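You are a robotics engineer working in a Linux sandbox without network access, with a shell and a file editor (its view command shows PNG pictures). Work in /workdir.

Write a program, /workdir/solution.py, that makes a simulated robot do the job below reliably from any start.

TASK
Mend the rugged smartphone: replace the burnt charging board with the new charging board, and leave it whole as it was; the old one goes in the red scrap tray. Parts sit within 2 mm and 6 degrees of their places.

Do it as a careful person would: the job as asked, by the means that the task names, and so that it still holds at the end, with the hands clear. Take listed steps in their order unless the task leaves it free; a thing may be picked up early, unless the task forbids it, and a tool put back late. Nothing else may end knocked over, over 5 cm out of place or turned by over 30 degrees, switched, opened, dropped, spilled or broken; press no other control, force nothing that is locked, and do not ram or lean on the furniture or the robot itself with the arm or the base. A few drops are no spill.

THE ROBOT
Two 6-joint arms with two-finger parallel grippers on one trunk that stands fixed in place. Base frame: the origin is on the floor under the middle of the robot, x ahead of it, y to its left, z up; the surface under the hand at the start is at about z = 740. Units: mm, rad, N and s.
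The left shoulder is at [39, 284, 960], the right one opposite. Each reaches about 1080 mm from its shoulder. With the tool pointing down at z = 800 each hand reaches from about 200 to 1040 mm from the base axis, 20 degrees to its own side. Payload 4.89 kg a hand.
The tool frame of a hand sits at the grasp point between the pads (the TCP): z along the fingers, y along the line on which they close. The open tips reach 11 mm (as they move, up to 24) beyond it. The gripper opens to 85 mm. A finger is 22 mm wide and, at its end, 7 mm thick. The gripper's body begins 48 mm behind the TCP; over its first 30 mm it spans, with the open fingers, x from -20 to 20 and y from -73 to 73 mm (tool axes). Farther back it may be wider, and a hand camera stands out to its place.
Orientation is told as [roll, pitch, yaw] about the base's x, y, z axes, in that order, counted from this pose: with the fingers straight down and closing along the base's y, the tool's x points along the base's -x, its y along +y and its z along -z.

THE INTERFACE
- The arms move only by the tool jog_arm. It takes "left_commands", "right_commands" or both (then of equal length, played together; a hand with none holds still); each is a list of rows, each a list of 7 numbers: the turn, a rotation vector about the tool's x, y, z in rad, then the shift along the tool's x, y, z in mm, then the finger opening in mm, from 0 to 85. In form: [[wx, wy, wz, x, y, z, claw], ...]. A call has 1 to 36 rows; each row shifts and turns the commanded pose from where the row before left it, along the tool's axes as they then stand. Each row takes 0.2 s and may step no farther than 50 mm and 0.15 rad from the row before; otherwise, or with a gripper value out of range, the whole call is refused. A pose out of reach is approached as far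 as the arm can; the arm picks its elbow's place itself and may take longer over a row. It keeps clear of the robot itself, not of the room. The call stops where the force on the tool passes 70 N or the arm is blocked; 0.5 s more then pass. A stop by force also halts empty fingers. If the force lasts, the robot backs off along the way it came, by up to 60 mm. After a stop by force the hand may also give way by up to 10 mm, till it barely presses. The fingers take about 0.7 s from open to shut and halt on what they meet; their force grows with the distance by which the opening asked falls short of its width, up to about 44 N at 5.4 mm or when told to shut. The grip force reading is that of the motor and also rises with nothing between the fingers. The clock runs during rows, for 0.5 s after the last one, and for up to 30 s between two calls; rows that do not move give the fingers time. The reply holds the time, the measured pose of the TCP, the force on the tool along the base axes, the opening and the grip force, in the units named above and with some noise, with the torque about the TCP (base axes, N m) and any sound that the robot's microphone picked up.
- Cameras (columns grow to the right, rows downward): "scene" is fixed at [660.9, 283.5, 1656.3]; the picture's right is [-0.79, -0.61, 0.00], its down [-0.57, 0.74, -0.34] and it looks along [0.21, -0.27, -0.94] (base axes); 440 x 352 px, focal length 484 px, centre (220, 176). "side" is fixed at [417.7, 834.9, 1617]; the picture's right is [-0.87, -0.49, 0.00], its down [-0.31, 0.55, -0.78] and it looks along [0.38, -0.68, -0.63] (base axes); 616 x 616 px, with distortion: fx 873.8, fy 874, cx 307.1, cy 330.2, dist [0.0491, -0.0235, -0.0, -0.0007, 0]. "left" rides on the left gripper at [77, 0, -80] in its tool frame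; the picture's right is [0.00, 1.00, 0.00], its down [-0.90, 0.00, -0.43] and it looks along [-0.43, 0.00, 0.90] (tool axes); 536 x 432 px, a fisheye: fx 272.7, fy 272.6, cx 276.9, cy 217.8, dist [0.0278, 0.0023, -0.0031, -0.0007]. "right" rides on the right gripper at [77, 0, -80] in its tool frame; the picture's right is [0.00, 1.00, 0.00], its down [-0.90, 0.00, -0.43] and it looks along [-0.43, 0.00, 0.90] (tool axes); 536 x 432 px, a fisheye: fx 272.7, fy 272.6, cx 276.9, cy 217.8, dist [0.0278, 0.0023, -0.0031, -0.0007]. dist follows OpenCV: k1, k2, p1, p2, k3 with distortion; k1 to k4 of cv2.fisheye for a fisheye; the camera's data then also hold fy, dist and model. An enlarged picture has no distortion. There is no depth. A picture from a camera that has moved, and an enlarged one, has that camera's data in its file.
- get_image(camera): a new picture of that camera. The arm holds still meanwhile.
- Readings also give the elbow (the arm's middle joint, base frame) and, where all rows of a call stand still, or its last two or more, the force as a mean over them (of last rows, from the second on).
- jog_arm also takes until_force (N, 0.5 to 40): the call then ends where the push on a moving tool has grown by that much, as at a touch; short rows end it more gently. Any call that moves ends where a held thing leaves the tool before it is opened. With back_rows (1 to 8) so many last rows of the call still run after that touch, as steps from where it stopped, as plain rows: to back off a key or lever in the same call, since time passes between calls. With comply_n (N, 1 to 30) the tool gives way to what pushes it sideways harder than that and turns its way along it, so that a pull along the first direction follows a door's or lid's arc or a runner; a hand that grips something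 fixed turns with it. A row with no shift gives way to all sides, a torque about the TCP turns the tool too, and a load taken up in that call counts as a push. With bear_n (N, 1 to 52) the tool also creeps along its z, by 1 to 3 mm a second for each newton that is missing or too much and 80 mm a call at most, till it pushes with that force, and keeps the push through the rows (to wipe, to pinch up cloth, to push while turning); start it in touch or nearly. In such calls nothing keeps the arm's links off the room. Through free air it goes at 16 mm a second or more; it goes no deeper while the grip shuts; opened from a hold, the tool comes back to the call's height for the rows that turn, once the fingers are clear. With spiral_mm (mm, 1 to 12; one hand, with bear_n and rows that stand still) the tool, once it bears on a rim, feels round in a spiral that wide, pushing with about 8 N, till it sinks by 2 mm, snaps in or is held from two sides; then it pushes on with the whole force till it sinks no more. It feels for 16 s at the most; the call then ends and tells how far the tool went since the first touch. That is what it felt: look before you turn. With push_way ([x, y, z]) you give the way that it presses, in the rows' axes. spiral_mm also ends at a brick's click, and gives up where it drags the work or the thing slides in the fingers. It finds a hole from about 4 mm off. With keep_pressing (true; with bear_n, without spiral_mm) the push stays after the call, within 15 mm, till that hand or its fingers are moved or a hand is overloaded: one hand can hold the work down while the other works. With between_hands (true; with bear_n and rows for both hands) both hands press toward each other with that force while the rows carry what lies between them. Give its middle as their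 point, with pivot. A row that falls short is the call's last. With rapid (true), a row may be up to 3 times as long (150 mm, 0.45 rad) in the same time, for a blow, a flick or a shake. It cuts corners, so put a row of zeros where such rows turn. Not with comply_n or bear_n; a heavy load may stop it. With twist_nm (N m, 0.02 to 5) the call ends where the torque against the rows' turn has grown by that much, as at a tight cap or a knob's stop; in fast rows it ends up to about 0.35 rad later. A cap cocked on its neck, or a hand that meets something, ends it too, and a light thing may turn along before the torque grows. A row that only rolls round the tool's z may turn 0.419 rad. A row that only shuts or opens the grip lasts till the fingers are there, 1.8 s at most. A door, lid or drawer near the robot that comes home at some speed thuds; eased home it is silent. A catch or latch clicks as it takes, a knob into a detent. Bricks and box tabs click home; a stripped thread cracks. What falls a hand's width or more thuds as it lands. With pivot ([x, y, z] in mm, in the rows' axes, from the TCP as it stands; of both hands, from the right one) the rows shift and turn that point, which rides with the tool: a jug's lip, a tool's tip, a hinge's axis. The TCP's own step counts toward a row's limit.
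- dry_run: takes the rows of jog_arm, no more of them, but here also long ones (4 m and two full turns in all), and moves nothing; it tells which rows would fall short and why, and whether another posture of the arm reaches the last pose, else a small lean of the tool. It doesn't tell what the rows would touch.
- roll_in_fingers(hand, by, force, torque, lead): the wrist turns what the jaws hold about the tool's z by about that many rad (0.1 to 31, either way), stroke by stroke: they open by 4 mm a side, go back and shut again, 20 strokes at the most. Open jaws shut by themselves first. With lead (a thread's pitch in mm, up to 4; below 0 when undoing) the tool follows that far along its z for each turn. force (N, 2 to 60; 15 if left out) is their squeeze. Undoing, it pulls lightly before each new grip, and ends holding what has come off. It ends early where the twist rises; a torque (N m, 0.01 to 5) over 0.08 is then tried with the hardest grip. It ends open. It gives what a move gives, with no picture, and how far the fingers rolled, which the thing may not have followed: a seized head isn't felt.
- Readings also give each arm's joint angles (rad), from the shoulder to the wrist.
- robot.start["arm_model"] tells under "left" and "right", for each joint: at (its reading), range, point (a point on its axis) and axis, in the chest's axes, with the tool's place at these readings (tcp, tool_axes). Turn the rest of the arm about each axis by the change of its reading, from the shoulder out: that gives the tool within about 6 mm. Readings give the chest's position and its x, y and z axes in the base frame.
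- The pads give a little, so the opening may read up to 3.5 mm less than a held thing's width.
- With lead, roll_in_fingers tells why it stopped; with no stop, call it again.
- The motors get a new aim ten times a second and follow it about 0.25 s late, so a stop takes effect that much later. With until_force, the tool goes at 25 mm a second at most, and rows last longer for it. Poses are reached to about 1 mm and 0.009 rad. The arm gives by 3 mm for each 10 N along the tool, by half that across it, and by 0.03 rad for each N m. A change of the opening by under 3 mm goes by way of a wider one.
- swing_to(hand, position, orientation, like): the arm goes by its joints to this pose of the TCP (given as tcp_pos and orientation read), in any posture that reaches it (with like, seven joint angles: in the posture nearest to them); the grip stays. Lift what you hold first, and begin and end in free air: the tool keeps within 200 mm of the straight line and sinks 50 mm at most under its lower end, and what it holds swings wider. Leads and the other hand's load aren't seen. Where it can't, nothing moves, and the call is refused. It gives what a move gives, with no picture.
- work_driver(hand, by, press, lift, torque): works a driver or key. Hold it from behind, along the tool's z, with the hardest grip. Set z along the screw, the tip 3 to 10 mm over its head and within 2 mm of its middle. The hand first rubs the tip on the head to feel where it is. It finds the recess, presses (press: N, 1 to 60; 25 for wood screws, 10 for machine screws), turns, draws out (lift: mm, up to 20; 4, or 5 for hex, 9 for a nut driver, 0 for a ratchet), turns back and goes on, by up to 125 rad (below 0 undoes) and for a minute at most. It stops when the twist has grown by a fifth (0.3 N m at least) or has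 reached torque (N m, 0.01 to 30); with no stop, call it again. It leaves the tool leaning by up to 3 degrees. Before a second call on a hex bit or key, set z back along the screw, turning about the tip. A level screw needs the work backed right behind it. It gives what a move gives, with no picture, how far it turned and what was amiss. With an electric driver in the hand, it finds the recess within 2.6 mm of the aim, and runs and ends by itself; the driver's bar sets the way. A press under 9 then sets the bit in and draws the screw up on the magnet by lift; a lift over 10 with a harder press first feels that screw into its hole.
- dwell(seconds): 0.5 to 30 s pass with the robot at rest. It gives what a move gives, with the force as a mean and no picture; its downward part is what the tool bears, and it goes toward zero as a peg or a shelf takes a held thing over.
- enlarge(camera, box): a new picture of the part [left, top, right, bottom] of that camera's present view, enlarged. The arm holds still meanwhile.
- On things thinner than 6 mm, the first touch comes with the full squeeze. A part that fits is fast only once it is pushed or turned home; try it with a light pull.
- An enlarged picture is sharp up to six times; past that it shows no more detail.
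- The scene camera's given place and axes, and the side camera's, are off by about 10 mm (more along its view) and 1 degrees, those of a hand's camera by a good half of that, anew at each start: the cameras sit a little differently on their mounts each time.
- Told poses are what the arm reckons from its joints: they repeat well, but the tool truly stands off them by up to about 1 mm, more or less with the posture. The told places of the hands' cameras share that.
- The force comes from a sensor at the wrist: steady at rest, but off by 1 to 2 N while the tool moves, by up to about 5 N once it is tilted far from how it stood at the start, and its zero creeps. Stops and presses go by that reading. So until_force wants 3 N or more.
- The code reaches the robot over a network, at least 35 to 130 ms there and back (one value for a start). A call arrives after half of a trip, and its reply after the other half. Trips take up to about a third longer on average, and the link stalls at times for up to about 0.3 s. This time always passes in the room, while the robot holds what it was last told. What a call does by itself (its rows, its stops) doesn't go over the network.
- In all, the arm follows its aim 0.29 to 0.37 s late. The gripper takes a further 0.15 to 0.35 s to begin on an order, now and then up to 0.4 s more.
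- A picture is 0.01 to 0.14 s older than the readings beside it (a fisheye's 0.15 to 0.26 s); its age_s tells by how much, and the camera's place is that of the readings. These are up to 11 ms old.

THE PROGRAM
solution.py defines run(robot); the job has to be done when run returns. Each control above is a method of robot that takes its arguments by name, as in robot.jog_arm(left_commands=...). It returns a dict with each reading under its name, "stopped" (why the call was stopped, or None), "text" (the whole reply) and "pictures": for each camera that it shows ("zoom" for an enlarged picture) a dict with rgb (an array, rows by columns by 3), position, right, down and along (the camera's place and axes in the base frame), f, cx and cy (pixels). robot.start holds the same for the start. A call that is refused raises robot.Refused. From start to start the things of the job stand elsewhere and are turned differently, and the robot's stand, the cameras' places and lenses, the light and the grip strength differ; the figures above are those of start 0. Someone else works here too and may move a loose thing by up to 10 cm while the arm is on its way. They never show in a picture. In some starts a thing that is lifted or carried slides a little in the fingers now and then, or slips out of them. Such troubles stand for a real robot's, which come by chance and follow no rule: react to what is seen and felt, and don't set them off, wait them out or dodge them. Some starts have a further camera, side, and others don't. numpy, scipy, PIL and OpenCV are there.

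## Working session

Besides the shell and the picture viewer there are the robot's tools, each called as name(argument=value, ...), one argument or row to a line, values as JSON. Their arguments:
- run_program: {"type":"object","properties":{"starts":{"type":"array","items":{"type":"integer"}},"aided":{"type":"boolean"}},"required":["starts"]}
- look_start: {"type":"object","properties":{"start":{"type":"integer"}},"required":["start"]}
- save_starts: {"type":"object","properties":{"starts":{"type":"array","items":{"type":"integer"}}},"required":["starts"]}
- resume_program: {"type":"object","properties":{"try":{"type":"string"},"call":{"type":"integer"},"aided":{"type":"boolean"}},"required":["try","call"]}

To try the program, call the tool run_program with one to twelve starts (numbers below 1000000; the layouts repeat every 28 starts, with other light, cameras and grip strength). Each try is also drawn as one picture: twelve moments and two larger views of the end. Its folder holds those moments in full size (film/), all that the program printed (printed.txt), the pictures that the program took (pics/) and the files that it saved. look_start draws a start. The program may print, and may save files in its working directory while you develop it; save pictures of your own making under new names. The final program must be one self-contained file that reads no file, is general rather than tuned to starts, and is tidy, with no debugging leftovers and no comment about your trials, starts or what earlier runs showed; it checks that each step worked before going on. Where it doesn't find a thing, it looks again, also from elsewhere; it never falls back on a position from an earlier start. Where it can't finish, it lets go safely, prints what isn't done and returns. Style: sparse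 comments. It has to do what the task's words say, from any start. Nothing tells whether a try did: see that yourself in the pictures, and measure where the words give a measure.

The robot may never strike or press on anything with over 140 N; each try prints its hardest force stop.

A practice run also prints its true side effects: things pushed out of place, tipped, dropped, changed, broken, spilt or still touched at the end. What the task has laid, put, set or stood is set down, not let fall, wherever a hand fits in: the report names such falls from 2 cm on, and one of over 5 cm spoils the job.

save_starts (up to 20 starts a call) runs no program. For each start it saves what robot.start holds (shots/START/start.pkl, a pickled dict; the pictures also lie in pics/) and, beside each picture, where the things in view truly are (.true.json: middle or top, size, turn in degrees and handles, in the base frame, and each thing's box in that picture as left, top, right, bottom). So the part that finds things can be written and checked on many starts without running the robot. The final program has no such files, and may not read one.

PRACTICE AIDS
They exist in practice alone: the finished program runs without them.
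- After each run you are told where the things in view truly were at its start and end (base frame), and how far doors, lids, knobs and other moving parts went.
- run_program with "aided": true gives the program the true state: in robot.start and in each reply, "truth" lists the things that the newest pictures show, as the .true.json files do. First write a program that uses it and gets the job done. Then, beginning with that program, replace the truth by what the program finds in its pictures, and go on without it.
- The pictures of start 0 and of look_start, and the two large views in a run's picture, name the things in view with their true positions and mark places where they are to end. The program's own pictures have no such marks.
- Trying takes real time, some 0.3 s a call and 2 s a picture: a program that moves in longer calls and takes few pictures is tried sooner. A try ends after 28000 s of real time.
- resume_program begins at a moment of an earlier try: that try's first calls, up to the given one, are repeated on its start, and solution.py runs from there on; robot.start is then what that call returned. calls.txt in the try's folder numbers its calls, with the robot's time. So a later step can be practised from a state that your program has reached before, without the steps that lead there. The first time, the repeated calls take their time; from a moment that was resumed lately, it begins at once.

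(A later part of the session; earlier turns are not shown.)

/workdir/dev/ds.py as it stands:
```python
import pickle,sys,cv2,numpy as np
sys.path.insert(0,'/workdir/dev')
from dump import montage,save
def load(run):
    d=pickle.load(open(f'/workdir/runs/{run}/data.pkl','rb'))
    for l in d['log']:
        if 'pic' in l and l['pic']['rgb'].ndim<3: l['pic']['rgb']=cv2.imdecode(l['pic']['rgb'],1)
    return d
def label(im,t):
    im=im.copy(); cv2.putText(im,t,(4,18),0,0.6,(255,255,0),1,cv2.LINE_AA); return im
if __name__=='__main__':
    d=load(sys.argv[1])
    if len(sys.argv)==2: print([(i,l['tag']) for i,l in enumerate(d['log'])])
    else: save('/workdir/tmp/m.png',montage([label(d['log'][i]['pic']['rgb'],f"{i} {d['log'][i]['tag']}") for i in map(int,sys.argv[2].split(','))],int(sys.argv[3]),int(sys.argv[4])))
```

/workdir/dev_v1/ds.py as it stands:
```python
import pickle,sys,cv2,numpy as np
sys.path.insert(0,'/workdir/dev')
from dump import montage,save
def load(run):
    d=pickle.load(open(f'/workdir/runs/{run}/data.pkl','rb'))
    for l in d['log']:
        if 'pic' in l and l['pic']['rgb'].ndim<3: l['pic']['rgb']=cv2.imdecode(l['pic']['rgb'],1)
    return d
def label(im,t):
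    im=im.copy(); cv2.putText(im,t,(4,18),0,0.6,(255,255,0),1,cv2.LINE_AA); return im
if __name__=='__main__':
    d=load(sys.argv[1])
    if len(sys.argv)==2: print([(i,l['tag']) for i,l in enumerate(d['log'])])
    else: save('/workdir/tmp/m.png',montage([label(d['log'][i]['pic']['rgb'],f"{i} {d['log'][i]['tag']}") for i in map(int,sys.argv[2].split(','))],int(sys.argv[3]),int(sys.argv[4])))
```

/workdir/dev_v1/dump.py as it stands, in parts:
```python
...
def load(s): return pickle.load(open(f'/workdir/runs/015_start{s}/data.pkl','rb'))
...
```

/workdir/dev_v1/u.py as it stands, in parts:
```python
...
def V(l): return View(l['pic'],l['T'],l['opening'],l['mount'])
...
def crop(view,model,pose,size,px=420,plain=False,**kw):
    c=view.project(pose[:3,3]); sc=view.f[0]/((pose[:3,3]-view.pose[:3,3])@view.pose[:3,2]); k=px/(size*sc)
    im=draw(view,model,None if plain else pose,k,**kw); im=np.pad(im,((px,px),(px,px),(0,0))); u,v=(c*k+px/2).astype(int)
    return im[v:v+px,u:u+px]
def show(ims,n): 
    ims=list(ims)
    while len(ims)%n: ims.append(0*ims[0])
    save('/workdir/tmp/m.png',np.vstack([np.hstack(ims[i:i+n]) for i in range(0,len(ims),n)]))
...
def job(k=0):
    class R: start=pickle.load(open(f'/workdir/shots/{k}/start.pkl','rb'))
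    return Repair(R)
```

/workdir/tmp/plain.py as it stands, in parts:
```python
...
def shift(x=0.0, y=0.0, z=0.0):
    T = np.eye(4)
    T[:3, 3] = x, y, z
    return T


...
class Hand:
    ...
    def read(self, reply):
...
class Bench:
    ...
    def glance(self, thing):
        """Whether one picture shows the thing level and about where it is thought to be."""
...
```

```bash
cd /workdir && export OMP_NUM_THREADS=1 && python3 - <<'E'
import sys; sys.path.insert(0,'dev')
from u import *
d=load('028_start6')
j=job(7)
ims=[]
for l in d['log']:
    c=int(l['tag'].split()[0])
    if 184<c<214 and 'find' in l['tag']:
        v=V(l); ims.append(crop(v,j.burnt.model,shift(721,-36,751),110,420,True))
show(ims,3)
E
```

```text
(no output)
```

View /workdir/tmp/m.png

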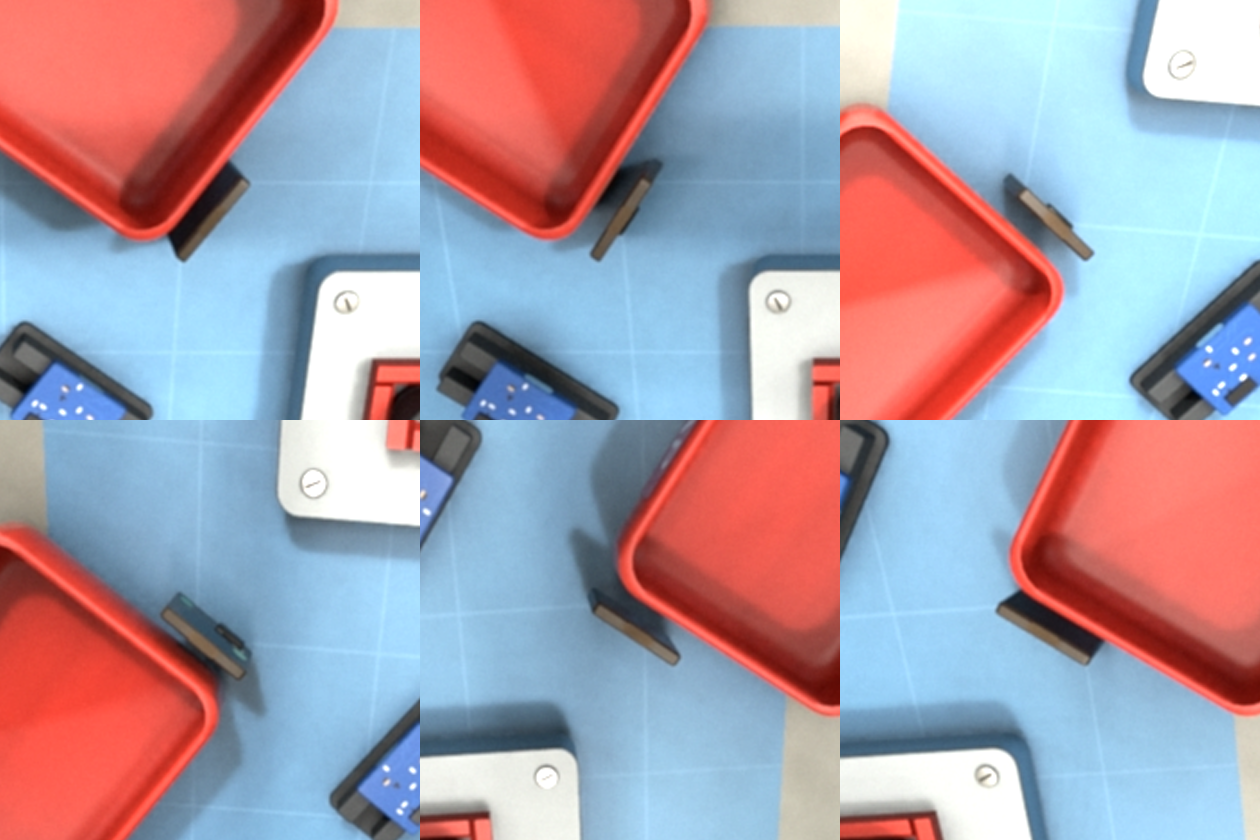

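```bash
cd /workdir && cat > dev/drops.sh <<'E'
#!/bin/bash
# one line per drop and per result of a search
grep "DROP\|held thing\|< examine\|> find\|x bring\|x find\|< plan\|< pick   \|> press\|> nudge\|glance.*False" $1/notes.txt | grep -v "w[0-9]* 1.00" | awk '/DROP|held thing|False|> press/{p=1} p' | sed 's/  */ /g; s/corner guard/guard/; s/charging //; s/cpu.*//; s/\(examine F(.*)\) \[[^]]*\] \(!*err\)/\1 \2/; s/(mine.*//' | cut -d' ' -f2,5- | cut -c1-${2:-150}
E
for s in 1 8 14 23; do echo "=== $s"; dev/drops.sh runs/028_start$s 170; done
```

```text
=== 1
208 #### DROP burnt board row 5 of 17
210 > find burnt board [866.3, 20.2, 793.2]
220 < examine F([833.5 29.0 739.5|-2 -4 -6] sh0.89 sc142) err [-0.7, 0.1, 0.0] true [834.0, 29.0, 742.0] yaw -5.0 tilt 0 
222 < plan burnt board (G([-0.0 -3.0 25.8|0 0 90] w22 0.65) P(mat) [801.5 -72.0 0.0|0 0 0]) 
230 < pick 
236 < examine F([848.5 27.0 739.6|-1 -3 -7] sh0.92 sc147) err [-0.7, 0.0, 0.1] true [849.0, 27.0, 742.0] yaw -6.0 tilt 0 
238 < plan burnt board (G([0.0 0.0 25.8|-0 -0 -90] w22 0.67) P(mat) [801.5 -74.0 0.0|0 0 0]) 
247 < pick 
253 < examine F([863.3 25.1 739.3|-1 -3 -7] sh0.90 sc150) err [-0.9, 0.2, -0.2] true [864.0, 25.0, 742.0] yaw -5.0 tilt 0 
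255 < plan burnt board (G([0.0 0.0 25.8|0 0 90] w22 0.30) P(mat) [801.3 -72.9 0.0|0 0 0]) 
264 < pick 
270 < examine F([877.6 23.5 739.5|-1 -3 -5] sh0.87 sc137) err [-0.6, -0.4, -0.0] true [878.0, 24.0, 742.0] yaw -4.0 tilt 0 
270 > nudge burnt board 4
282 < examine F([864.6 23.4 739.4|-1 -3 -5] sh0.89 sc114) err [-0.5, -0.5, -0.1] true [865.0, 24.0, 742.0] yaw -4.0 tilt 0 
284 < plan burnt board (G([0.0 0.0 25.8|0 0 90] w22 0.70) P(mat) [799.6 -74.6 0.0|0 0 0]) 
290 < pick 
296 < examine F([878.4 22.1 739.6|-1 -3 -5] sh0.88 sc126) err [-0.7, 0.1, 0.1] true [879.0, 22.0, 742.0] yaw -4.0 tilt 0 
298 < plan burnt board (G([0.0 0.0 25.8|-0 -0 -90] w22 0.67) P(mat) [801.4 -72.9 0.0|0 0 0]) 
305 < pick 
311 < examine F([892.6 20.9 739.3|-0 -2 -3] sh0.92 sc123) err [-0.4, -0.1, -0.2] true [893.0, 21.0, 742.0] yaw -2.0 tilt 0 
313 < plan burnt board (G([0.0 6.0 25.8|0 0 90] w22 0.17) P(mat) [800.6 -74.1 0.0|0 0 0]) 
322 < pick 
328 < examine F([908.8 19.6 739.4|-1 -2 -6] sh0.82 sc107) err [-0.2, -0.3, -0.1] true [909.0, 20.0, 742.0] yaw -4.0 tilt 0 
328 > nudge burnt board 8
340 < examine F([899.3 11.2 739.4|-1 -3 -5] sh0.97 sc156) err [-0.9, -0.8, -0.1] true [900.0, 12.0, 742.0] yaw -4.0 tilt 0 
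363 < examine F([961.3 -70.8 743.1|-0 -1 -11] sh0.94 sc141) err [-0.8, -0.7, -0.4] true [962.0, -70.0, 746.0] yaw -10.0 tilt 0 
517 < examine F([896.9 122.3 772.3|2 -0 -0] sh0.98 sc66) err [-0.1, -0.7, -1.2] true [897.0, 123.0, 775.0] yaw -1.0 tilt 0 
517 > press guard 2
526 < examine F([896.8 122.6 771.4|-0 1 -1] sh0.99 sc78) err [-0.1, -0.3, -1.1] true [897.0, 123.0, 774.0] yaw -1.0 tilt 0 
=== 8
203 #### DROP new board row 0 of 14
205 > find new board [728.7, 15.7, 763.7]
215 < examine F([727.3 6.6 749.9|-0 1 4] sh0.92 sc111) err [0.3, -0.4, -0.6] true [727.0, 7.0, 753.0] yaw 4.0 tilt 0 
222 . the held thing left the tool; the commanded pose is now the [737.4, 131.4, 805.5] [-0.5, 0.2, 1.1] 0.0
222 > find new board [733.7, 86.2, 785.4]
232 < examine F([734.2 97.4 753.0|-1 -1 -0] sh0.91 sc120) err [0.2, -0.5, -0.5] true [734.0, 98.0, 756.0] yaw 0.0 tilt 0 
234 < plan new board (G([0.0 0.0 25.8|0 0 90] w22 0.70) P(mat) [675.2 53.4 0.0|0 0 0]) 
242 . the held thing left the tool; the commanded pose is now the [733.5, 98.2, 780.7] [0.7, 0.2, 2.5] 0.0
244 < pick 
250 < examine F([749.8 97.5 752.9|0 -1 1] sh0.99 sc123) err [-0.2, -0.5, -0.6] true [750.0, 98.0, 756.0] yaw 1.0 tilt 0 
252 < plan new board (G([0.0 0.0 25.8|-0 -0 -90] w22 0.67) P(mat) [771.8 56.5 0.0|0 0 0]) 
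258 < pick 
264 < examine F([767.5 97.7 752.9|-0 -1 3] sh0.99 sc132) err [-0.5, -0.3, -0.6] true [768.0, 98.0, 756.0] yaw 3.0 tilt 0 
266 < plan new board (G([0.0 0.0 25.8|0 0 90] w22 0.30) P(mat) [771.5 56.7 0.0|0 0 0]) 
276 . the held thing left the tool; the commanded pose is now the [767.0, 97.6, 780.6] [0.0, 0.2, 1.9] 0.0
278 < pick 
284 < examine F([782.8 97.7 753.1|-1 -1 3] sh0.99 sc109) err [-0.2, -0.3, -0.4] true [783.0, 98.0, 756.0] yaw 3.0 tilt 0 
284 > nudge new board 5
296 < examine F([787.8 78.8 739.2|-1 -2 0] sh0.97 sc119) err [-0.3, -1.2, -0.3] true [788.0, 80.0, 742.0] yaw 0.0 tilt 0 
298 < plan new board (G([0.0 0.0 25.8|0 0 90] w22 0.70) P(mat) [773.8 55.8 0.0|0 0 0]) 
304 < pick 
310 < examine [787.8 78.8 739.2|-1 -2 0] !!err [66.7, 18.8, -0.3] true [721.0, 60.0, 742.0] yaw 8.0 tilt 0 
310 > find new board [787.8, 78.8, 739.2]
320 < examine F([720.8 59.4 739.2|1 1 8] sh0.98 sc144) err [-0.1, -0.6, -0.3] true [721.0, 60.0, 742.0] yaw 8.0 tilt 0 
=== 14
182 #### DROP loudspeaker row 0 of 11
184 > find loudspeaker [791.1, 85.2, 775.6]
194 < examine F([783.7 99.1 764.2|0 -1 -0] sh0.92 sc218) err [-0.4, -0.9, -1.3] true [784.0, 100.0, 768.0] yaw 0.0 tilt 0 
236 < examine F([962.5 -70.6 744.0|-1 -2 -10] sh0.98 sc170) err [0.4, -0.6, 0.5] true [962.0, -70.0, 746.0] yaw -9.0 tilt 0 
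250 #### DROP new board row 9 of 16
252 > find new board [792.4, 52.1, 791.3]
262 < examine F([808.4 15.6 746.4|44 155 -10] sh0.96 sc56) err [0.1, -0.9, -1.0] true [809.0, 16.0, 745.0] yaw -32.0 tilt 160 
264 < plan new board (G([-7.7 0.0 -20.0|-0 -153 -0] w26 0.83) P(mat) [764.4 -1.4 11.5|0 110 0]) 
271 #### DROP new board row 4 of 14
273 > find new board [791.5, 10.7, 769.9]
283 < examine F([807.7 -21.2 745.1|-125 -112 -10] sh0.93 sc50) err [0.6, -0.6, -1.3] true [807.0, -20.0, 744.0] yaw 264.0 tilt 166 
285 < plan new board (G([15.8 -0.0 -20.4|166 -0 69] w26 0.48) P(mat) [766.7 -8.2 11.0|127 -0 127]) 
310 < examine F([765.4 -8.2 750.7|3 94 -4] sh0.72 sc40) err [-0.1, -0.4, -0.5] true [768.0, -8.0, 751.0] yaw 175.0 tilt 90 
310 > find new board [765.4, -8.2, 750.7]
320 < examine F([765.5 -10.1 749.9|71 64 66] sh0.69 sc25) !!err [-0.0, -2.3, -1.0] true [768.0, -8.0, 751.0] yaw 175.0 tilt 90 
326 < examine F([768.5 -8.5 745.9|-128 6 121] sh0.65 sc19) !!err [-2.0, -0.3, -5.2] true [768.0, -8.0, 751.0] yaw 175.0 tilt 90 
340 < examine [765.4 -8.2 750.7|3 94 -4] err [-0.1, -0.4, -0.5] true [768.0, -8.0, 751.0] yaw 175.0 tilt 90 
346 < examine [765.4 -8.2 750.7|3 94 -4] err [-0.1, -0.4, -0.5] true [768.0, -8.0, 751.0] yaw 175.0 tilt 90 
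354 < pick 
360 < examine F([765.6 -8.9 750.7|128 -5 121] sh0.74 sc56) err [0.1, -1.1, -0.4] true [768.0, -8.0, 751.0] yaw 175.0 tilt 90 
360 > find new board [765.6, -8.9, 750.7]
370 < examine [765.6 -8.9 750.7|128 -5 121] err [0.1, -1.1, -0.4] true [768.0, -8.0, 751.0] yaw 175.0 tilt 90 
376 < examine F([765.3 -8.8 751.2|129 -5 121] sh0.74 sc49) err [-0.2, -1.0, 0.1] true [768.0, -8.0, 751.0] yaw 175.0 tilt 90 
405 < examine F([764.9 -8.4 739.8|-2 -3 179] sh0.73 sc80) err [-0.2, -0.5, 0.3] true [765.0, -8.0, 742.0] yaw 179.0 tilt 0 
405 > find new board [764.9, -8.4, 739.8]
415 < examine F([765.1 -8.2 739.4|-1 -0 179] sh0.97 sc143) err [0.1, -0.3, -0.1] true [765.0, -8.0, 742.0] yaw 179.0 tilt 0 
417 < plan new board (G([0.0 0.0 25.8|0 0 90] w22 0.70) P(mat) [766.1 -7.2 0.0|0 0 0]) 
422 #### DROP new board row 21 of 30
423 . the held thing left the tool; the commanded pose is now the [765.0, -8.2, 804.9] [0.6, -0.8, -0.3] 0.0
424 > find new board [765.1, -8.2, 755.8]
434 < examine F([734.5 -45.3 739.7|0 2 -130] sh0.96 sc116) err [0.5, -0.3, 0.2] true [734.0, -45.0, 742.0] yaw 230.0 tilt 0 
436 < plan new board (G([0.0 0.0 25.8|0 0 90] w22 0.70) P(mat) [732.5 -44.3 0.0|0 0 0]) 
443 . the held thing left the tool; the commanded pose is now the [732.6, -45.4, 805.1] [1.4, -1.7, -0.3] 0.0
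443 > find new board [734.0, -45.3, 755.9]
453 < examine F([733.6 -45.2 739.6|1 1 -50] sh0.96 sc118) err [-0.4, -0.2, 0.1] true [734.0, -45.0, 742.0] yaw -51.0 tilt 0 
566 . the held thing left the tool; the commanded pose is now the [774.0, 122.6, 820.2] [0.6, -1.6, -1.2] 0.0
566 > find guard 4 [790.4, 77.0, 808.4]
576 < examine F([789.5 86.4 777.6|-0 1 -1] sh1.00 sc82) err [-0.4, -0.6, -0.9] true [790.0, 87.0, 780.0] yaw -2.0 tilt 0 
595 < examine F([776.8 122.6 773.1|-0 1 0] sh0.99 sc79) err [-0.2, -0.4, -0.4] true [777.0, 123.0, 775.0] yaw 0.0 tilt 0 
595 > press guard 4
604 < examine F([776.9 122.7 771.6|1 -1 1] sh1.00 sc67) err [-0.1, -0.4, -0.9] true [777.0, 123.0, 774.0] yaw 0.0 tilt 0 
=== 23
119 < glance pin block False [872.0 -90.6 739.2|0 0 0] err [-0.0, -0.6, -0.8] true [872.0, -90.0, 745.0] yaw 0.0 tilt 0 
121 < examine F([872.0 -90.7 739.2|0 0 0] sh0.57 sc31) err [0.0, -0.7, -0.8] true [872.0, -90.0, 745.0] yaw 0.0 tilt 0 
123 < glance pin block False [872.0 -90.7 739.2|0 0 0] err [0.0, -0.7, -0.8] true [872.0, -90.0, 745.0] yaw 0.0 tilt 0 
125 < examine F([871.7 -90.6 739.0|0 0 -0] sh0.57 sc32) err [-0.3, -0.6, -1.0] true [872.0, -90.0, 745.0] yaw 0.0 tilt 0 
127 < glance pin block False [871.7 -90.6 739.0|0 0 -0] err [-0.3, -0.6, -1.0] true [872.0, -90.0, 745.0] yaw 0.0 tilt 0 
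129 < examine F([871.8 -90.6 739.1|0 0 0] sh0.57 sc32) err [-0.2, -0.6, -0.9] true [872.0, -90.0, 745.0] yaw 0.0 tilt 0 
224 #### DROP burnt board row 7 of 17
226 > find burnt board [893.6, -7.6, 796.7]
236 < examine F([871.7 16.0 740.1|-2 -5 -7] sh0.94 sc145) err [-0.5, 0.0, 0.6] true [872.0, 16.0, 742.0] yaw -6.0 tilt 0 
242 < pick 
248 < examine F([871.6 16.0 740.3|-1 -3 -7] sh0.91 sc121) err [-0.5, 0.0, 0.8] true [872.0, 16.0, 742.0] yaw -6.0 tilt 0 
256 < pick 
262 < examine F([871.6 10.6 740.0|-1 -4 -6] sh0.96 sc143) err [-0.6, -0.4, 0.5] true [872.0, 11.0, 742.0] yaw -5.0 tilt 0 
264 < plan burnt board (G([0.0 0.0 25.8|0 0 90] w22 0.70) P(mat) [812.6 -57.4 0.0|0 0 0]) 
270 < pick 
276 < examine F([893.1 8.0 740.2|-1 -2 -8] sh0.92 sc138) err [0.0, 0.1, 0.7] true [893.0, 8.0, 742.0] yaw -7.0 tilt 0 
276 > nudge burnt board 4
288 < examine F([902.0 16.2 740.1|-2 -3 -8] sh0.95 sc156) err [-0.1, 0.2, 0.6] true [902.0, 16.0, 742.0] yaw -7.0 tilt 0 
292 < pick 
298 < examine F([901.9 16.1 740.2|-1 -3 -8] sh0.93 sc133) err [-0.2, 0.1, 0.6] true [902.0, 16.0, 742.0] yaw -7.0 tilt 0 
302 < pick 
308 < examine F([901.9 16.1 740.4|-1 -3 -8] sh0.96 sc165) err [-0.2, 0.2, 0.9] true [902.0, 16.0, 742.0] yaw -7.0 tilt 0 
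310 < plan burnt board (G([-0.0 -2.2 26.5|-7 7 90] w22 0.60) P(mat) [809.9 -57.9 0.0|0 0 0]) 
355 < examine F([961.4 -71.2 744.4|-0 -2 -10] sh0.98 sc146) err [-0.7, -0.2, 0.9] true [962.0, -71.0, 746.0] yaw -9.0 tilt 0 
379 #### DROP loudspeaker row 1 of 12
381 > find loudspeaker [814.8, 21.2, 764.8]
391 < examine F([833.7 -1.0 739.8|0 -1 -14] sh0.98 sc219) err [-0.3, -1.0, -0.7] true [834.0, 0.0, 743.0] yaw -14.0 tilt 0 
```

```bash
cd /workdir && for s in 5 12 16 18; do echo "=== $s"; dev/drops.sh runs/028_start$s 170; done
```

```text
=== 5
83 < glance pin block False [872.2 -90.3 739.2|0 0 -0] err [0.2, -0.3, -0.8] true [872.0, -90.0, 745.0] yaw 0.0 tilt 0 
85 < examine F([872.1 -90.1 739.1|0 0 -0] sh0.74 sc54) err [0.1, -0.1, -0.9] true [872.0, -90.0, 745.0] yaw 0.0 tilt 0 
184 #### DROP loudspeaker row 2 of 11
186 > find loudspeaker [802.7, 58.8, 783.7]
196 < examine F([783.3 100.0 764.5|-0 1 -0] sh0.92 sc202) err [0.4, -0.0, -1.0] true [783.0, 100.0, 768.0] yaw 0.0 tilt 0 
226 #### DROP burnt board row 6 of 17
228 > find burnt board [880.3, 6.6, 794.3]
238 < examine F([827.6 12.6 746.1|30 -155 6] sh1.00 sc44) err [-0.3, 0.2, -1.2] true [827.0, 12.0, 745.0] yaw 22.0 tilt 157 
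240 < plan burnt board (G([16.4 0.0 -20.8|0 144 0] w26 0.55) P(scrap tray) [0.0 0.0 4.6|-135 -113 -7]) 
246 #### DROP burnt board row 2 of 14
248 > find burnt board [854.6, -7.4, 777.6]
258 < examine F([818.3 7.9 748.2|37 -171 2] sh0.99 sc63) err [0.1, -0.2, -1.3] true [818.0, 8.0, 747.0] yaw 24.0 tilt 175 
260 < plan burnt board (G([12.6 0.0 -23.1|0 153 0] w26 0.39) P(scrap tray) [0.0 0.0 3.5|156 90 0]) 
287 < examine F([962.9 -70.0 747.1|-46 -171 -1] sh0.95 sc48) err [0.8, 0.1, -1.4] true [962.0, -70.0, 746.0] yaw -30.0 tilt 176 
352 #### DROP at hover
354 > find loudspeaker [803.9, 58.7, 775.0]
364 < examine F([783.6 99.9 764.0|-0 -0 1] sh0.95 sc228) err [0.6, -0.1, -1.5] true [783.0, 100.0, 768.0] yaw 1.0 tilt 0 
364 > press loudspeaker
373 < examine F([784.0 99.6 762.4|0 -1 1] sh0.92 sc229) err [-0.1, -0.4, -1.1] true [784.0, 100.0, 766.0] yaw 1.0 tilt 0 
450 < glance back cover False [837.3 99.5 768.8|0 0 -0] !!err [0.3, 0.5, -3.2] true [837.0, 99.0, 777.0] yaw 0.0 tilt 4 
456 < examine F([837.7 99.4 771.8|3 -1 -0] sh0.82 sc176) err [0.6, 0.2, -0.2] true [837.0, 99.0, 777.0] yaw 0.0 tilt 4 
=== 12
192 #### DROP burnt board row 6 of 17
194 > find burnt board [879.3, -40.2, 795.8]
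204 < examine F([852.6 2.7 754.8|-2 -4 -6] sh0.92 sc142) err [0.4, 0.8, 1.3] true [852.0, 2.0, 756.0] yaw -4.0 tilt 0 
206 < plan burnt board (G([-0.0 -6.0 25.8|0 0 90] w22 0.57) P(mat) [769.6 -44.3 0.0|0 0 0]) 
215 < pick 
221 < examine F([873.7 -0.5 755.3|-1 -2 -8] sh0.89 sc134) err [0.6, 0.5, 1.8] true [873.0, -1.0, 756.0] yaw -6.0 tilt 0 
223 < plan burnt board (G([0.0 0.0 24.8|-0 -0 -90] w22 0.95) P(mat) [769.7 -44.5 0.0|0 0 0]) 
228 #### DROP burnt board row 5 of 11
230 > find burnt board [811.3, -26.5, 785.3]
240 < examine F([811.6 -23.7 743.4|-15 -7 8] sh0.92 sc130) err [0.3, 0.9, 0.8] true [811.0, -24.0, 745.0] yaw 8.0 tilt 13 
242 < plan burnt board (G([-0.0 -3.8 25.5|7 7 -90] w22 0.77) P(mat) [770.6 -43.7 0.0|0 0 0]) 
247 #### DROP burnt board row 2 of 10
249 > find burnt board [795.8, -33.0, 769.1]
259 < examine F([769.4 -50.8 744.2|-113 -135 -1] sh1.00 sc58) err [0.3, 0.3, -0.3] true [769.0, -51.0, 742.0] yaw -80.0 tilt 176 
261 < plan burnt board (G([6.6 0.0 -23.3|0 162 0] w26 0.38) P(mat) [785.4 -97.8 11.5|84 -84 59]) 
266 #### DROP burnt board row 6 of 30
268 > find burnt board [767.7, -50.3, 763.7]
278 < examine F([746.3 -24.2 740.8|-5 -3 -72] sh0.88 sc118) err [0.3, 1.0, 1.3] true [746.0, -25.0, 742.0] yaw -71.0 tilt 0 
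304 < examine F([962.1 -119.6 745.2|-2 -2 -30] sh0.98 sc152) !!err [1.0, 0.5, 1.7] true [961.0, -120.0, 746.0] yaw -29.0 tilt 0 
=== 16
220 #### DROP new board row 9 of 16
222 > find new board [772.4, 56.5, 790.2]
232 < examine F([767.5 48.7 754.4|-1 0 1] sh0.93 sc115) err [0.5, 0.7, 0.9] true [767.0, 48.0, 756.0] yaw 1.0 tilt 0 
234 < plan new board (G([0.0 0.0 24.8|0 0 90] w22 0.99) P(mat) [768.5 4.7 0.0|0 0 0]) 
=== 18
98 < glance pin block False [772.3 -90.9 738.5|0 0 0] err [0.3, -0.9, -1.5] true [772.0, -90.0, 745.0] yaw 0.0 tilt 0 
100 < examine F([772.2 -90.9 738.4|0 0 -0] sh0.66 sc47) err [0.2, -0.9, -1.6] true [772.0, -90.0, 745.0] yaw 0.0 tilt 0 
102 < glance pin block False [772.2 -90.9 738.4|0 0 -0] err [0.2, -0.9, -1.6] true [772.0, -90.0, 745.0] yaw 0.0 tilt 0 
104 < examine F([772.4 -90.8 738.3|0 0 0] sh0.68 sc53) err [0.4, -0.8, -1.7] true [772.0, -90.0, 745.0] yaw 0.0 tilt 0 
106 < glance pin block False [772.4 -90.8 738.3|0 0 0] err [0.4, -0.8, -1.7] true [772.0, -90.0, 745.0] yaw 0.0 tilt 0 
108 < examine F([772.1 -91.0 738.7|0 0 0] sh0.70 sc54) err [0.1, -1.0, -1.3] true [772.0, -90.0, 745.0] yaw 0.0 tilt 0 
175 #### DROP loudspeaker row 2 of 11
177 > find loudspeaker [713.6, 144.9, 784.8]
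187 < examine F([694.4 119.6 765.2|15 -1 -1] sh0.90 sc183) err [0.4, -0.1, -1.4] true [694.0, 119.0, 769.0] yaw 0.0 tilt 15 
189 < plan loudspeaker (G([-0.0 -5.9 28.0|-14 -14 -89] w12 0.48) P(mat) [695.4 198.6 0.0|0 0 0]) 
210 #### DROP burnt board row 0 of 19
212 > find burnt board [699.0, 88.8, 772.8]
222 < examine F([688.1 99.5 759.6|-3 -7 -1] sh0.86 sc120) err [-0.3, -0.3, 0.1] true [688.0, 100.0, 762.0] yaw 1.0 tilt 0 
255 #### DROP new board row 3 of 14
257 > find new board [632.5, 26.3, 778.7]
267 < examine F([645.1 11.8 742.6|-20 -175 3] sh1.00 sc60) err [-0.1, -0.3, -1.9] true [645.0, 12.0, 742.0] yaw -13.0 tilt 176 
269 < plan new board (G([6.6 0.0 -23.3|0 162 0] w26 0.38) P(mat) [646.1 -74.2 11.5|84 -84 59]) 
275 #### DROP new board row 4 of 22
277 > find new board [644.3, 4.2, 764.4]
287 < examine F([636.0 13.0 742.9|36 -169 4] sh1.00 sc57) err [0.7, -0.2, -1.6] true [635.0, 13.0, 742.0] yaw 24.0 tilt 176 
289 < plan new board (G([21.5 0.0 -19.4|0 126 0] w26 0.35) P(mat) [637.0 -76.0 10.6|58 -58 76]) 
299 < pick 
305 < examine [636.0 13.0 742.9|36 -169 4] !!err [-35.3, -11.2, -1.6] true [671.0, 24.0, 742.0] yaw 182.0 tilt 176 
305 > find new board [636.0, 13.0, 742.9]
315 < examine F([670.5 24.1 742.5|176 2 4] sh0.99 sc77) !!err [-0.4, -0.1, -2.0] true [671.0, 24.0, 742.0] yaw 182.0 tilt 176 
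317 < plan new board (G([0.0 6.6 -23.5|-118 118 19] w22 0.38) P(mat) [671.5 -73.9 13.4|110 0 0]) 
338 < examine F([672.4 -81.8 742.9|-179 -4 -3] sh0.96 sc74) err [0.5, -0.8, -1.6] true [672.0, -81.0, 742.0] yaw 183.0 tilt 176 
340 < plan new board (G([12.6 -0.0 -23.1|175 -0 42] w26 0.39) P(mat) [673.4 -80.8 11.5|147 -0 103]) 
359 < examine F([678.8 -81.8 742.6|-179 2 -3] sh0.99 sc76) !!err [-0.1, -0.8, -1.9] true [679.0, -81.0, 742.0] yaw 179.0 tilt 176 
361 < plan new board (G([12.6 -0.0 -23.1|175 -0 42] w26 0.39) P(mat) [679.8 -80.8 11.5|147 -0 103]) 
384 < examine F([688.6 -82.9 742.6|178 -9 4] sh0.99 sc72) err [-0.3, 0.1, -1.9] true [689.0, -83.0, 742.0] yaw 174.0 tilt 176 
386 < plan new board (G([12.6 -0.0 -23.1|175 -0 42] w26 0.39) P(mat) [689.6 -81.9 11.5|147 -0 103]) 
405 < examine F([696.1 -82.7 742.6|179 1 4] sh0.97 sc79) err [0.2, -0.7, -1.9] true [696.0, -82.0, 742.0] yaw 181.0 tilt 176 
407 < plan new board (G([12.6 -0.0 -23.1|175 -0 42] w26 0.39) P(mat) [697.1 -81.7 11.5|147 -0 103]) 
417 . the held thing left the tool; the commanded pose is now the [689.2, -82.4, 814.2] [0.3, 0.2, -0.5] 0.0
417 > find new board [693.9, -82.6, 765.1]
427 < examine F([700.6 -73.3 742.7|-4 -173 -1] sh0.98 sc48) err [0.3, -0.3, -1.8] true [700.0, -73.0, 742.0] yaw -2.0 tilt 176 
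429 < plan new board (G([21.5 0.0 -19.4|0 126 0] w26 0.35) P(mat) [701.6 -75.3 10.6|58 -58 76]) 
448 < examine F([701.1 -68.3 739.0|1 2 91] sh0.97 sc135) err [0.2, -0.2, -0.5] true [701.0, -68.0, 742.0] yaw 91.0 tilt 0 
629 < examine F([797.6 75.9 772.1|-2 -0 -2] sh1.00 sc74) err [0.6, -0.1, -1.4] true [797.0, 76.0, 775.0] yaw -1.0 tilt 0 
629 > press guard 1
638 < examine F([797.4 76.3 770.8|-0 0 -2] sh0.99 sc76) err [0.5, -0.7, -1.7] true [797.0, 77.0, 774.0] yaw -1.0 tilt 0 
```

```bash
cd /workdir && sed -n '/^ 236 /,/^ 335 /p' runs/028_start23/notes.txt | grep -v "guesses\|identify\|fit F" | cut -c1-200; python3 - <<'E'
import re
L=open('runs/028_start23/calls.txt').read().split('\n')
print('\n'.join(l[:260] for l in L[236:246]))
E
```

```text
 236  422.4  725      < examine  F([871.7 16.0 740.1|-2 -5 -7] sh0.94 sc145) [871.7 16.0 740.1|-2 -5 -7] err [-0.5, 0.0, 0.6] true [872.0, 16.0, 742.0] yaw -6.0 tilt 0 (mine -7 5) cpu 10.6
 236  422.4  725    < find   [871.7 16.0 740.1|-2 -5 -7] err [-0.5, 0.0, 0.6] true [872.0, 16.0, 742.0] yaw -6.0 tilt 0 (mine -7 5) cpu 25.1
 236  422.4  726    < plan burnt charging board (G([1.5 0.0 26.0|0 -17 0] w26 1.00) P(scrap tray) [0.0 0.0 3.3|12 -14 79])  
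 236  422.4  726    > pick burnt charging board G([1.5 0.0 26.0|0 -17 0] w26 1.00)
 242  443.8  742    < pick    
 242  443.8  742    > examine burnt charging board [871.7 16.0 740.1|-2 -5 -7]
 248  456.6  797    < examine  F([871.6 16.0 740.3|-1 -3 -7] sh0.91 sc121) [871.6 16.0 740.3|-1 -3 -7] err [-0.5, 0.0, 0.8] true [872.0, 16.0, 742.0] yaw -6.0 tilt 0 (mine -7 3) cpu 10.4
 248  456.6  799    < plan burnt charging board (G([1.5 0.0 26.0|0 -17 0] w26 1.00) P(scrap tray) [0.0 0.0 3.3|12 -14 79])  
 248  456.6  799    > pick burnt charging board G([1.5 0.0 26.0|0 -17 0] w26 1.00)
 256  481.2  819    < pick    
 256  481.2  819    > examine burnt charging board [871.6 16.0 740.3|-1 -3 -7]
 262  494.0  854    < examine  F([871.6 10.6 740.0|-1 -4 -6] sh0.96 sc143) [871.6 10.6 740.0|-1 -4 -6] err [-0.6, -0.4, 0.5] true [872.0, 11.0, 742.0] yaw -5.0 tilt 0 (mine -6 4) cpu 9.2
 264  508.3  868      < free_spots burnt charging board ([812.6 -57.4 0.0|0 0 0] [761.6 -60.4 0.0|0 0 0] [770.6 5.6 0.0|0 0 0])  
 264  508.3  868    < plan burnt charging board (G([0.0 0.0 25.8|0 0 90] w22 0.70) P(mat) [812.6 -57.4 0.0|0 0 0])  cpu 1.4
 264  508.3  868    > pick burnt charging board G([0.0 0.0 25.8|0 0 90] w22 0.70)
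 270  520.8  880    < pick    
 270  520.8  880    > examine burnt charging board [871.6 10.6 740.0|-1 -4 -6]
 276  531.6  913    < examine  F([893.1 8.0 740.2|-1 -2 -8] sh0.92 sc138) [893.1 8.0 740.2|-1 -2 -8] err [0.0, 0.1, 0.7] true [893.0, 8.0, 742.0] yaw -7.0 tilt 0 (mine -8 2) cpu 9.1
 276  531.6  913    > nudge burnt charging board 4
 282  554.7  933    < nudge    
 282  554.7  933    > examine burnt charging board [893.1 8.0 740.2|-1 -2 -8]
 288  567.5  962    < examine  F([902.0 16.2 740.1|-2 -3 -8] sh0.95 sc156) [902.0 16.2 740.1|-2 -3 -8] err [-0.1, 0.2, 0.6] true [902.0, 16.0, 742.0] yaw -7.0 tilt 0 (mine -8 4) cpu 8.7
 288  567.5  963    < plan burnt charging board (G([1.5 0.0 26.0|0 -17 0] w26 1.00) P(scrap tray) [0.0 0.0 3.3|12 -14 79])  
 288  567.5  963    > pick burnt charging board G([1.5 0.0 26.0|0 -17 0] w26 1.00)
 292  585.0  975    < pick    
 292  585.0  975    > examine burnt charging board [902.0 16.2 740.1|-2 -3 -8]
 298  597.4  997    < examine  F([901.9 16.1 740.2|-1 -3 -8] sh0.93 sc133) [901.9 16.1 740.2|-1 -3 -8] err [-0.2, 0.1, 0.6] true [902.0, 16.0, 742.0] yaw -7.0 tilt 0 (mine -8 3) cpu 8.3
 298  597.4  998    < plan burnt charging board (G([1.5 0.0 26.0|0 -17 0] w26 1.00) P(scrap tray) [0.0 0.0 3.3|12 -14 79])  
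 298  597.4  998    > pick burnt charging board G([1.5 0.0 26.0|0 -17 0] w26 1.00)
 302  614.7 1009    < pick    
 302  614.7 1009    > examine burnt charging board [901.9 16.1 740.2|-1 -3 -8]
 308  627.1 1033    < examine  F([901.9 16.1 740.4|-1 -3 -8] sh0.96 sc165) [901.9 16.1 740.4|-1 -3 -8] err [-0.2, 0.2, 0.9] true [902.0, 16.0, 742.0] yaw -7.0 tilt 0 (mine -8 4) cpu 9.2
 310  641.5 1046      < free_spots burnt charging board ([809.9 -57.9 0.0|0 0 0] [851.9 17.1 0.0|0 0 0] [782.9 -102.9 0.0|0 0 0])  
 310  641.5 1047    < plan burnt charging board (G([-0.0 -2.2 26.5|-7 7 90] w22 0.60) P(mat) [809.9 -57.9 0.0|0 0 0])  cpu 1.5
 310  641.5 1047    > pick burnt charging board G([-0.0 -2.2 26.5|-7 7 90] w22 0.60)
 322  660.6 1064    < pick  G([-0.0 -2.5 26.2|-7 7 90] w22 0.60)  
 322  660.6 1064    > deliver burnt charging board G([-0.0 -2.5 26.2|-7 7 90] w22 0.60) P(mat) [809.9 -57.9 0.0|0 0 0]
 324  663.7 1069      < in_hand burnt charging board G([0.1 -2.5 26.2|-7 7 90] w22 0.60) moved [-0.1 0.0 0.0|0 0 0] err [-0.3, -0.4, 0.2] true [810.0, -57.0, 783.0] yaw 2.0 tilt 4 (mine -0 0) 
 331  673.5 1080      feel burnt charging board True  dz 1.2 before [ 0.13 -0.32] after [0.03 0.78] df [ 0.4 -0.6  0.7]
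 333  676.0 1083    < deliver    
237 437.5 s jog_arm
238 438.5 s jog_arm
239 439.6 s jog_arm
240 440.8 s jog_arm
241 442.6 s jog_arm
242 443.8 s jog_arm
243 447.9 s jog_arm
244 448.1 s enlarge
245 452.3 s jog_arm
246 452.4 s enlarge
```

```bash
cd /workdir && python3 - <<'E'
import pickle
d=pickle.load(open('runs/028_start18/data.pkl','rb'))
seen=set()
for l in d['log']:
    for t in l['truth']:
        k=(t['name'],t.get('tilt'))
        if k not in seen and ('board' in t['name'] or 'speaker' in t['name'] or 'cable' in t['name']):
            seen.add(k); print(l['tag'],{a:b for a,b in t.items() if a!='box'})
E
sed -n '/^ 317 /,/^ 450 /p' runs/028_start18/notes.txt | grep "feel\|in_hand\|< pick\|> deliver" | cut -c1-220
```

```text
3  {'name': 'charging board', 'centre': [604.0, -9.0, 753.0], 'size': [26.0, 22.0, 5.0], 'yaw': -74.0, 'tilt': 0, 'foot_top_z': [751.0, 756.0]}
5  {'name': 'main board', 'centre': [776.0, 100.0, 761.0], 'size': [50.0, 30.0, 6.0], 'yaw': -90.0, 'tilt': 0, 'foot_top_z': [758.0, 765.0]}
138 free_spots link cable {'name': 'loudspeaker', 'centre': [684.0, 100.0, 766.0], 'size': [26.0, 12.0, 5.0], 'yaw': -90.0, 'tilt': 0, 'foot_top_z': [764.0, 769.0]}
138 free_spots link cable {'name': 'link cable', 'centre': [730.0, 95.0, 767.0], 'size': [10.0, 74.0, 4.0], 'yaw': -90.0, 'tilt': 0, 'foot_top_z': [765.0, 769.0]}
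138 free_spots link cable {'name': 'burnt charging board', 'centre': [688.0, 100.0, 762.0], 'size': [26.0, 22.0, 5.0], 'yaw': -90.0, 'tilt': 0, 'foot_top_z': [760.0, 765.0]}
179 find loudspeaker {'name': 'loudspeaker', 'centre': [694.0, 119.0, 769.0], 'size': [26.0, 12.0, 5.0], 'yaw': -90.0, 'tilt': 15, 'foot_top_z': [763.0, 775.0]}
197 in_hand loudspeaker {'name': 'loudspeaker', 'centre': [695.0, 199.0, 785.0], 'size': [26.0, 12.0, 5.0], 'yaw': -90.0, 'tilt': 1, 'foot_top_z': [782.0, 788.0]}
232 glance scrap tray {'name': 'burnt charging board', 'centre': [861.0, -71.0, 783.0], 'size': [26.0, 22.0, 5.0], 'yaw': -90.0, 'tilt': 8, 'foot_top_z': [779.0, 787.0]}
259 find new charging board {'name': 'charging board', 'centre': [645.0, 12.0, 742.0], 'size': [26.0, 22.0, 5.0], 'yaw': -103.0, 'tilt': 176, 'foot_top_z': [739.0, 745.0]}
326 in_hand new charging board {'name': 'charging board', 'centre': [671.0, -75.0, 797.0], 'size': [26.0, 22.0, 5.0], 'yaw': 90.0, 'tilt': 114, 'foot_top_z': [784.0, 810.0]}
347 in_hand new charging board {'name': 'charging board', 'centre': [675.0, -80.0, 794.0], 'size': [26.0, 22.0, 5.0], 'yaw': 89.0, 'tilt': 110, 'foot_top_z': [783.0, 805.0]}
394 in_hand new charging board {'name': 'charging board', 'centre': [691.0, -82.0, 794.0], 'size': [26.0, 22.0, 5.0], 'yaw': 91.0, 'tilt': 109, 'foot_top_z': [782.0, 805.0]}
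437 in_hand new charging board {'name': 'charging board', 'centre': [702.0, -76.0, 802.0], 'size': [26.0, 22.0, 5.0], 'yaw': 1.0, 'tilt': 78, 'foot_top_z': [791.0, 814.0]}
457 in_hand new charging board {'name': 'charging board', 'centre': [688.0, 100.0, 782.0], 'size': [26.0, 22.0, 5.0], 'yaw': -91.0, 'tilt': 2, 'foot_top_z': [779.0, 784.0]}
494 in_hand link cable {'name': 'link cable', 'centre': [730.0, 94.0, 780.0], 'size': [10.0, 74.0, 4.0], 'yaw': -90.0, 'tilt': 1, 'foot_top_z': [778.0, 783.0]}
 324  633.2  998    < pick  G([0.0 6.2 -23.8|-118 118 18] w22 0.38)  
 324  633.2  998    > deliver new charging board G([0.0 6.2 -23.8|-118 118 18] w22 0.38) P(mat) [671.5 -73.9 13.4|110 0 0]
 326  637.1 1005      < in_hand new charging board G([0.1 9.8 -25.4|-118 118 17] w22 0.38) moved [0.1 -3.9 1.4|1 0 -0] !!err [0.2, -1.1, -4.6] true [671.0, -75.0, 797.0] yaw 180.0 tilt 114 (mine -180 111) 
 329  642.5 1011      feel new charging board False  dz -4.0 before [-0.03 -0.08] after [-0.13  0.62] df [-0.5 -0.1  0.7]
 330  644.0 1013      feel new charging board True  dz 3.0 before [-0.03 -0.08] after [0.07 0.72] df [-0.2  0.   1.2]
 345  678.4 1055    < pick  G([12.7 -0.0 -23.1|175 -0 42] w26 0.39)  
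 345  678.4 1055    > deliver new charging board G([12.7 -0.0 -23.1|175 -0 42] w26 0.39) P(mat) [673.4 -80.8 11.5|147 -0 103]
 347  682.5 1060      < in_hand new charging board G([12.7 0.4 -23.1|175 -0 42] w26 0.39) moved [0.0 -0.4 0.0|0 -0 -0] err [1.0, -0.3, -0.4] true [675.0, -80.0, 794.0] yaw 179.0 tilt 110 (mine -180 110) 
 351  688.9 1067      feel new charging board True  dz 0.2 before [-0.11  0.08] after [-0.31 -0.22] df [-0.2 -0.4  1.3]
 367  723.8 1109    < pick  G([12.9 -0.0 -22.8|175 -0 42] w26 0.39)  
 367  723.8 1109    > deliver new charging board G([12.9 -0.0 -22.8|175 -0 42] w26 0.39) P(mat) [679.8 -80.8 11.5|147 -0 103]
 369  727.9 1115      < in_hand new charging board G([12.9 0.6 -22.8|175 -0 42] w26 0.39) moved [0.0 -0.6 0.0|-0 0 0] err [1.5, -0.3, -0.3] true [680.0, -80.0, 794.0] yaw 178.0 tilt 110 (mine 180 110) 
 376  737.5 1125      feel new charging board True  dz 0.1 before [0.08 0.4 ] after [ 0.08 -0.  ] df [0.5 0.5 1.4]
 392  772.4 1162    < pick  G([12.3 -0.0 -23.4|175 -0 42] w26 0.39)  
 392  772.4 1162    > deliver new charging board G([12.3 -0.0 -23.4|175 -0 42] w26 0.39) P(mat) [689.6 -81.9 11.5|147 -0 103]
 394  776.5 1168      < in_hand new charging board G([12.3 0.1 -23.4|175 -0 42] w26 0.39) moved [0.0 -0.1 0.0|0 0 0] err [1.1, 0.3, -1.0] true [691.0, -82.0, 794.0] yaw 181.0 tilt 109 (mine -180 110) 
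 397  782.0 1173      feel new charging board True  dz 0.1 before [ 0.15 -0.27] after [ 0.05 -0.27] df [0.2 0.4 1.3]
 416  822.7 1217    < pick  G([13.0 -0.0 -23.0|175 -0 42] w26 0.39)  
 416  822.7 1217    > deliver new charging board G([13.0 -0.0 -23.0|175 -0 42] w26 0.39) P(mat) [697.1 -81.7 11.5|147 -0 103]
 435  872.3 1274    < pick  G([21.5 0.0 -19.5|0 126 0] w26 0.35)  
 435  872.3 1274    > deliver new charging board G([21.5 0.0 -19.5|0 126 0] w26 0.35) P(mat) [701.6 -75.3 10.6|58 -58 76]
 437  878.0 1281      < in_hand new charging board G([21.5 -0.0 -19.5|0 126 0] w26 0.35) moved [-0.0 0.0 0.0|0 -0 0] err [-0.3, -1.5, 0.8] true [702.0, -76.0, 802.0] yaw 91.0 tilt 78 (mine 90 75) 
 440  883.3 1286      feel new charging board True  dz 1.3 before [-0.1  0.1] after [-0.1 -0.1] df [ 1.  -1.2  1.5]
 455  918.9 1323    < pick  G([1.5 0.0 26.9|0 -17 0] w26 1.00)  
 455  918.9 1323    > deliver new charging board G([1.5 0.0 26.9|0 -17 0] w26 1.00) P(phone) [0.0 0.0 0.0|0 0 0]
 457  923.2 1329      < in_hand new charging board G([1.5 -0.1 26.9|0 -17 0] w26 1.00) moved [0.0 0.1 0.0|0 0 0] err [-0.1, -0.2, -0.8] true [688.0, 100.0, 782.0] yaw -1.0 tilt 2 (mine -1 0) 
 460  927.7 1334      feel new charging board True  dz 1.0 before [ 0.22 -0.09] after [ 0.52 -0.29] df [ 0.9 -0.9  0.5]
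 474  945.9 1351    < pick  G([10.2 0.0 24.2|0 -0 0] w26 1.00)  
 474  945.9 1351    > deliver loudspeaker G([10.2 0.0 24.2|0 -0 0] w26 1.00) P(phone) [0.0 0.0 0.0|0 0 0]
 476  949.0 1356      < in_hand loudspeaker G([10.2 -0.4 24.2|0 -0 0] w26 1.00) moved [-0.0 0.4 -0.0|0 0 0] err [0.1, 0.5, -0.4] true [683.0, 99.0, 782.0] yaw 0.0 tilt 1 (mine 0 0) 
 480  954.9 1362      feel loudspeaker True snap dz -0.3 before [-0.13 -0.17] after [-0.23  0.43] df [-1.2  2.7 -0.9]
 492  971.7 1380    < pick  G([0.2 0.0 25.1|0 0 0] w10 1.00)  
 492  971.7 1380    > deliver link cable G([0.2 0.0 25.1|0 0 0] w10 1.00) P(phone) [0.0 0.0 0.0|0 0 0]
 494  975.2 1386      < in_hand link cable G([0.2 -0.2 25.1|0 0 0] w10 1.00) moved [0.0 0.2 0.0|0 0 0] err [-0.6, 0.3, -0.5] true [730.0, 94.0, 780.0] yaw 0.0 tilt 1 (mine 0 0) 
 504  987.7 1400      feel link cable True snap dz -0.4 before [ 0.12 -0.19] after [-0.18  0.61] df [-1.3  2.  -0.3]
 518 1007.3 1421    < pick  G([0.2 0.0 27.3|0 -0 0] w36 1.00)  
 518 1007.3 1421    > deliver back cover G([0.2 0.0 27.3|0 -0 0] w36 1.00) P(phone) [0.0 0.0 0.0|0 0 0]
 520 1012.0 1427      < in_hand back cover G([0.2 -0.4 27.3|0 -0 0] w36 1.00) moved [-0.0 0.4 0.0|0 -0 0] err [-0.1, -0.3, -1.7] true [737.0, 100.0, 786.0] yaw 0.0 tilt 0 (mine 0 0) 
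 524 1017.5 1433      feel back cover True  dz 2.6 before [-0.33 -0.12] after [-0.43 -0.42] df [-0.1 -0.8  1.8]
 526 1019.4 1436      < in_hand back cover G([0.2 -0.1 27.3|0 -0 0] w36 1.00) moved [-0.0 -0.3 0.0|0 -0 0] err [0.2, 0.1, -1.3] true [737.0, 99.0, 786.0] yaw 0.0 tilt 1 (mine -0 0) 
 529 1023.7 1442      feel back cover True  dz 2.6 before [-0.23 -0.2 ] after [ 0.37 -0.4 ] df [0.2 0.1 1.2]
 531 1025.6 1446      < in_hand back cover G([0.2 0.1 27.3|0 -0 0] w36 1.00) moved [-0.0 -0.2 0.0|0 -0 0] err [0.1, -0.1, -0.9] true [737.0, 100.0, 786.0] yaw 0.0 tilt 0 (mine -0 0) 
 534 1029.8 1451      feel back cover True  dz 2.5 before [ 0.07 -0.18] after [ 0.27 -0.18] df [0.  0.1 1.1]
 536 1031.7 1454      < in_hand back cover G([0.2 0.0 27.3|0 -0 0] w36 1.00) moved [-0.0 0.0 0.0|0 -0 0] err [-0.2, -0.2, -1.8] true [738.0, 100.0, 787.0] yaw 0.0 tilt 1 (mine -0 0) 
 542 1039.9 1463      feel back cover True  dz -0.5 before [0.17 0.16] after [0.27 0.06] df [-0.5  0.3  1.6]
 555 1057.7 1481    < pick  G([-0.4 0.0 26.1|0 -2 0] w15 1.00)  
 555 1057.7 1481    > deliver corner guard 4 G([-0.4 0.0 26.1|0 -2 0] w15 1.00) P(phone) [0.0 0.0 0.0|0 0 0]
 557 1063.2 1489      < in_hand corner guard 4 G([-0.4 -0.0 26.1|0 -2 0] w15 1.00) moved [0.0 0.0 -0.0|0 -0 0] err [0.2, -0.6, -1.6] true [676.0, 123.0, 793.0] yaw 0.0 tilt 0 (mine -0 0) 
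 560 1067.7 1495      feel corner guard 4 True snap dz 0.1 before [0.01 0.18] after [ 0.01 -0.02] df [-1.5 -0.5 -0.1]
 572 1084.0 1512    < pick  G([0.3 0.0 26.0|0 -0 0] w15 1.00)  
 572 1084.0 1512    > deliver corner guard 3 G([0.3 0.0 26.0|0 -0 0] w15 1.00) P(phone) [0.0 0.0 0.0|0 0 0]
 574 1088.4 1519      < in_hand corner guard 3 G([0.3 0.1 26.0|0 -0 0] w15 1.00) moved [0.0 -0.1 0.0|0 0 0] err [0.6, 0.4, -1.4] true [676.0, 75.0, 796.0] yaw -1.0 tilt 0 (mine -0 0) 
 577 1093.3 1526      feel corner guard 3 True snap dz -0.5 before [0.04 0.12] after [ 0.34 -0.08] df [ 0.5 -0.2  0.4]
 594 1115.4 1548    < pick  G([-0.6 0.0 25.7|0 -0 0] w15 1.00)  
 594 1115.4 1548    > deliver corner guard 2 G([-0.6 0.0 25.7|0 -0 0] w15 1.00) P(phone) [0.0 0.0 0.0|0 0 0]
 596 1119.3 1554      < in_hand corner guard 2 G([-0.6 -0.2 25.7|0 -0 0] w15 1.00) moved [0.0 0.2 -0.0|0 0 0] err [0.7, 0.0, -1.2] true [797.0, 122.0, 796.0] yaw 0.0 tilt 1 (mine 0 0) 
 600 1125.3 1561      feel corner guard 2 True snap dz -0.2 before [-0.31 -0.14] after [0.49 0.36] df [ 2.   1.2 -1. ]
 612 1141.9 1579    < pick  G([-0.1 0.0 25.2|0 0 0] w15 1.00)  
 612 1141.9 1579    > deliver corner guard 1 G([-0.1 0.0 25.2|0 0 0] w15 1.00) P(phone) [0.0 0.0 0.0|0 0 0]
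 614 1145.0 1584      < in_hand corner guard 1 G([-0.1 -0.1 25.2|0 0 0] w15 1.00) moved [-0.0 0.1 -0.0|0 -0 0] err [-0.0, 0.4, -0.8] true [798.0, 76.0, 796.0] yaw -1.0 tilt 0 (mine 0 0) 
 619 1151.9 1592      feel corner guard 1 True snap dz 0.0 before [ 0.08 -0.27] after [-0.12  0.03] df [-1.8  1.9 -0.4]
```

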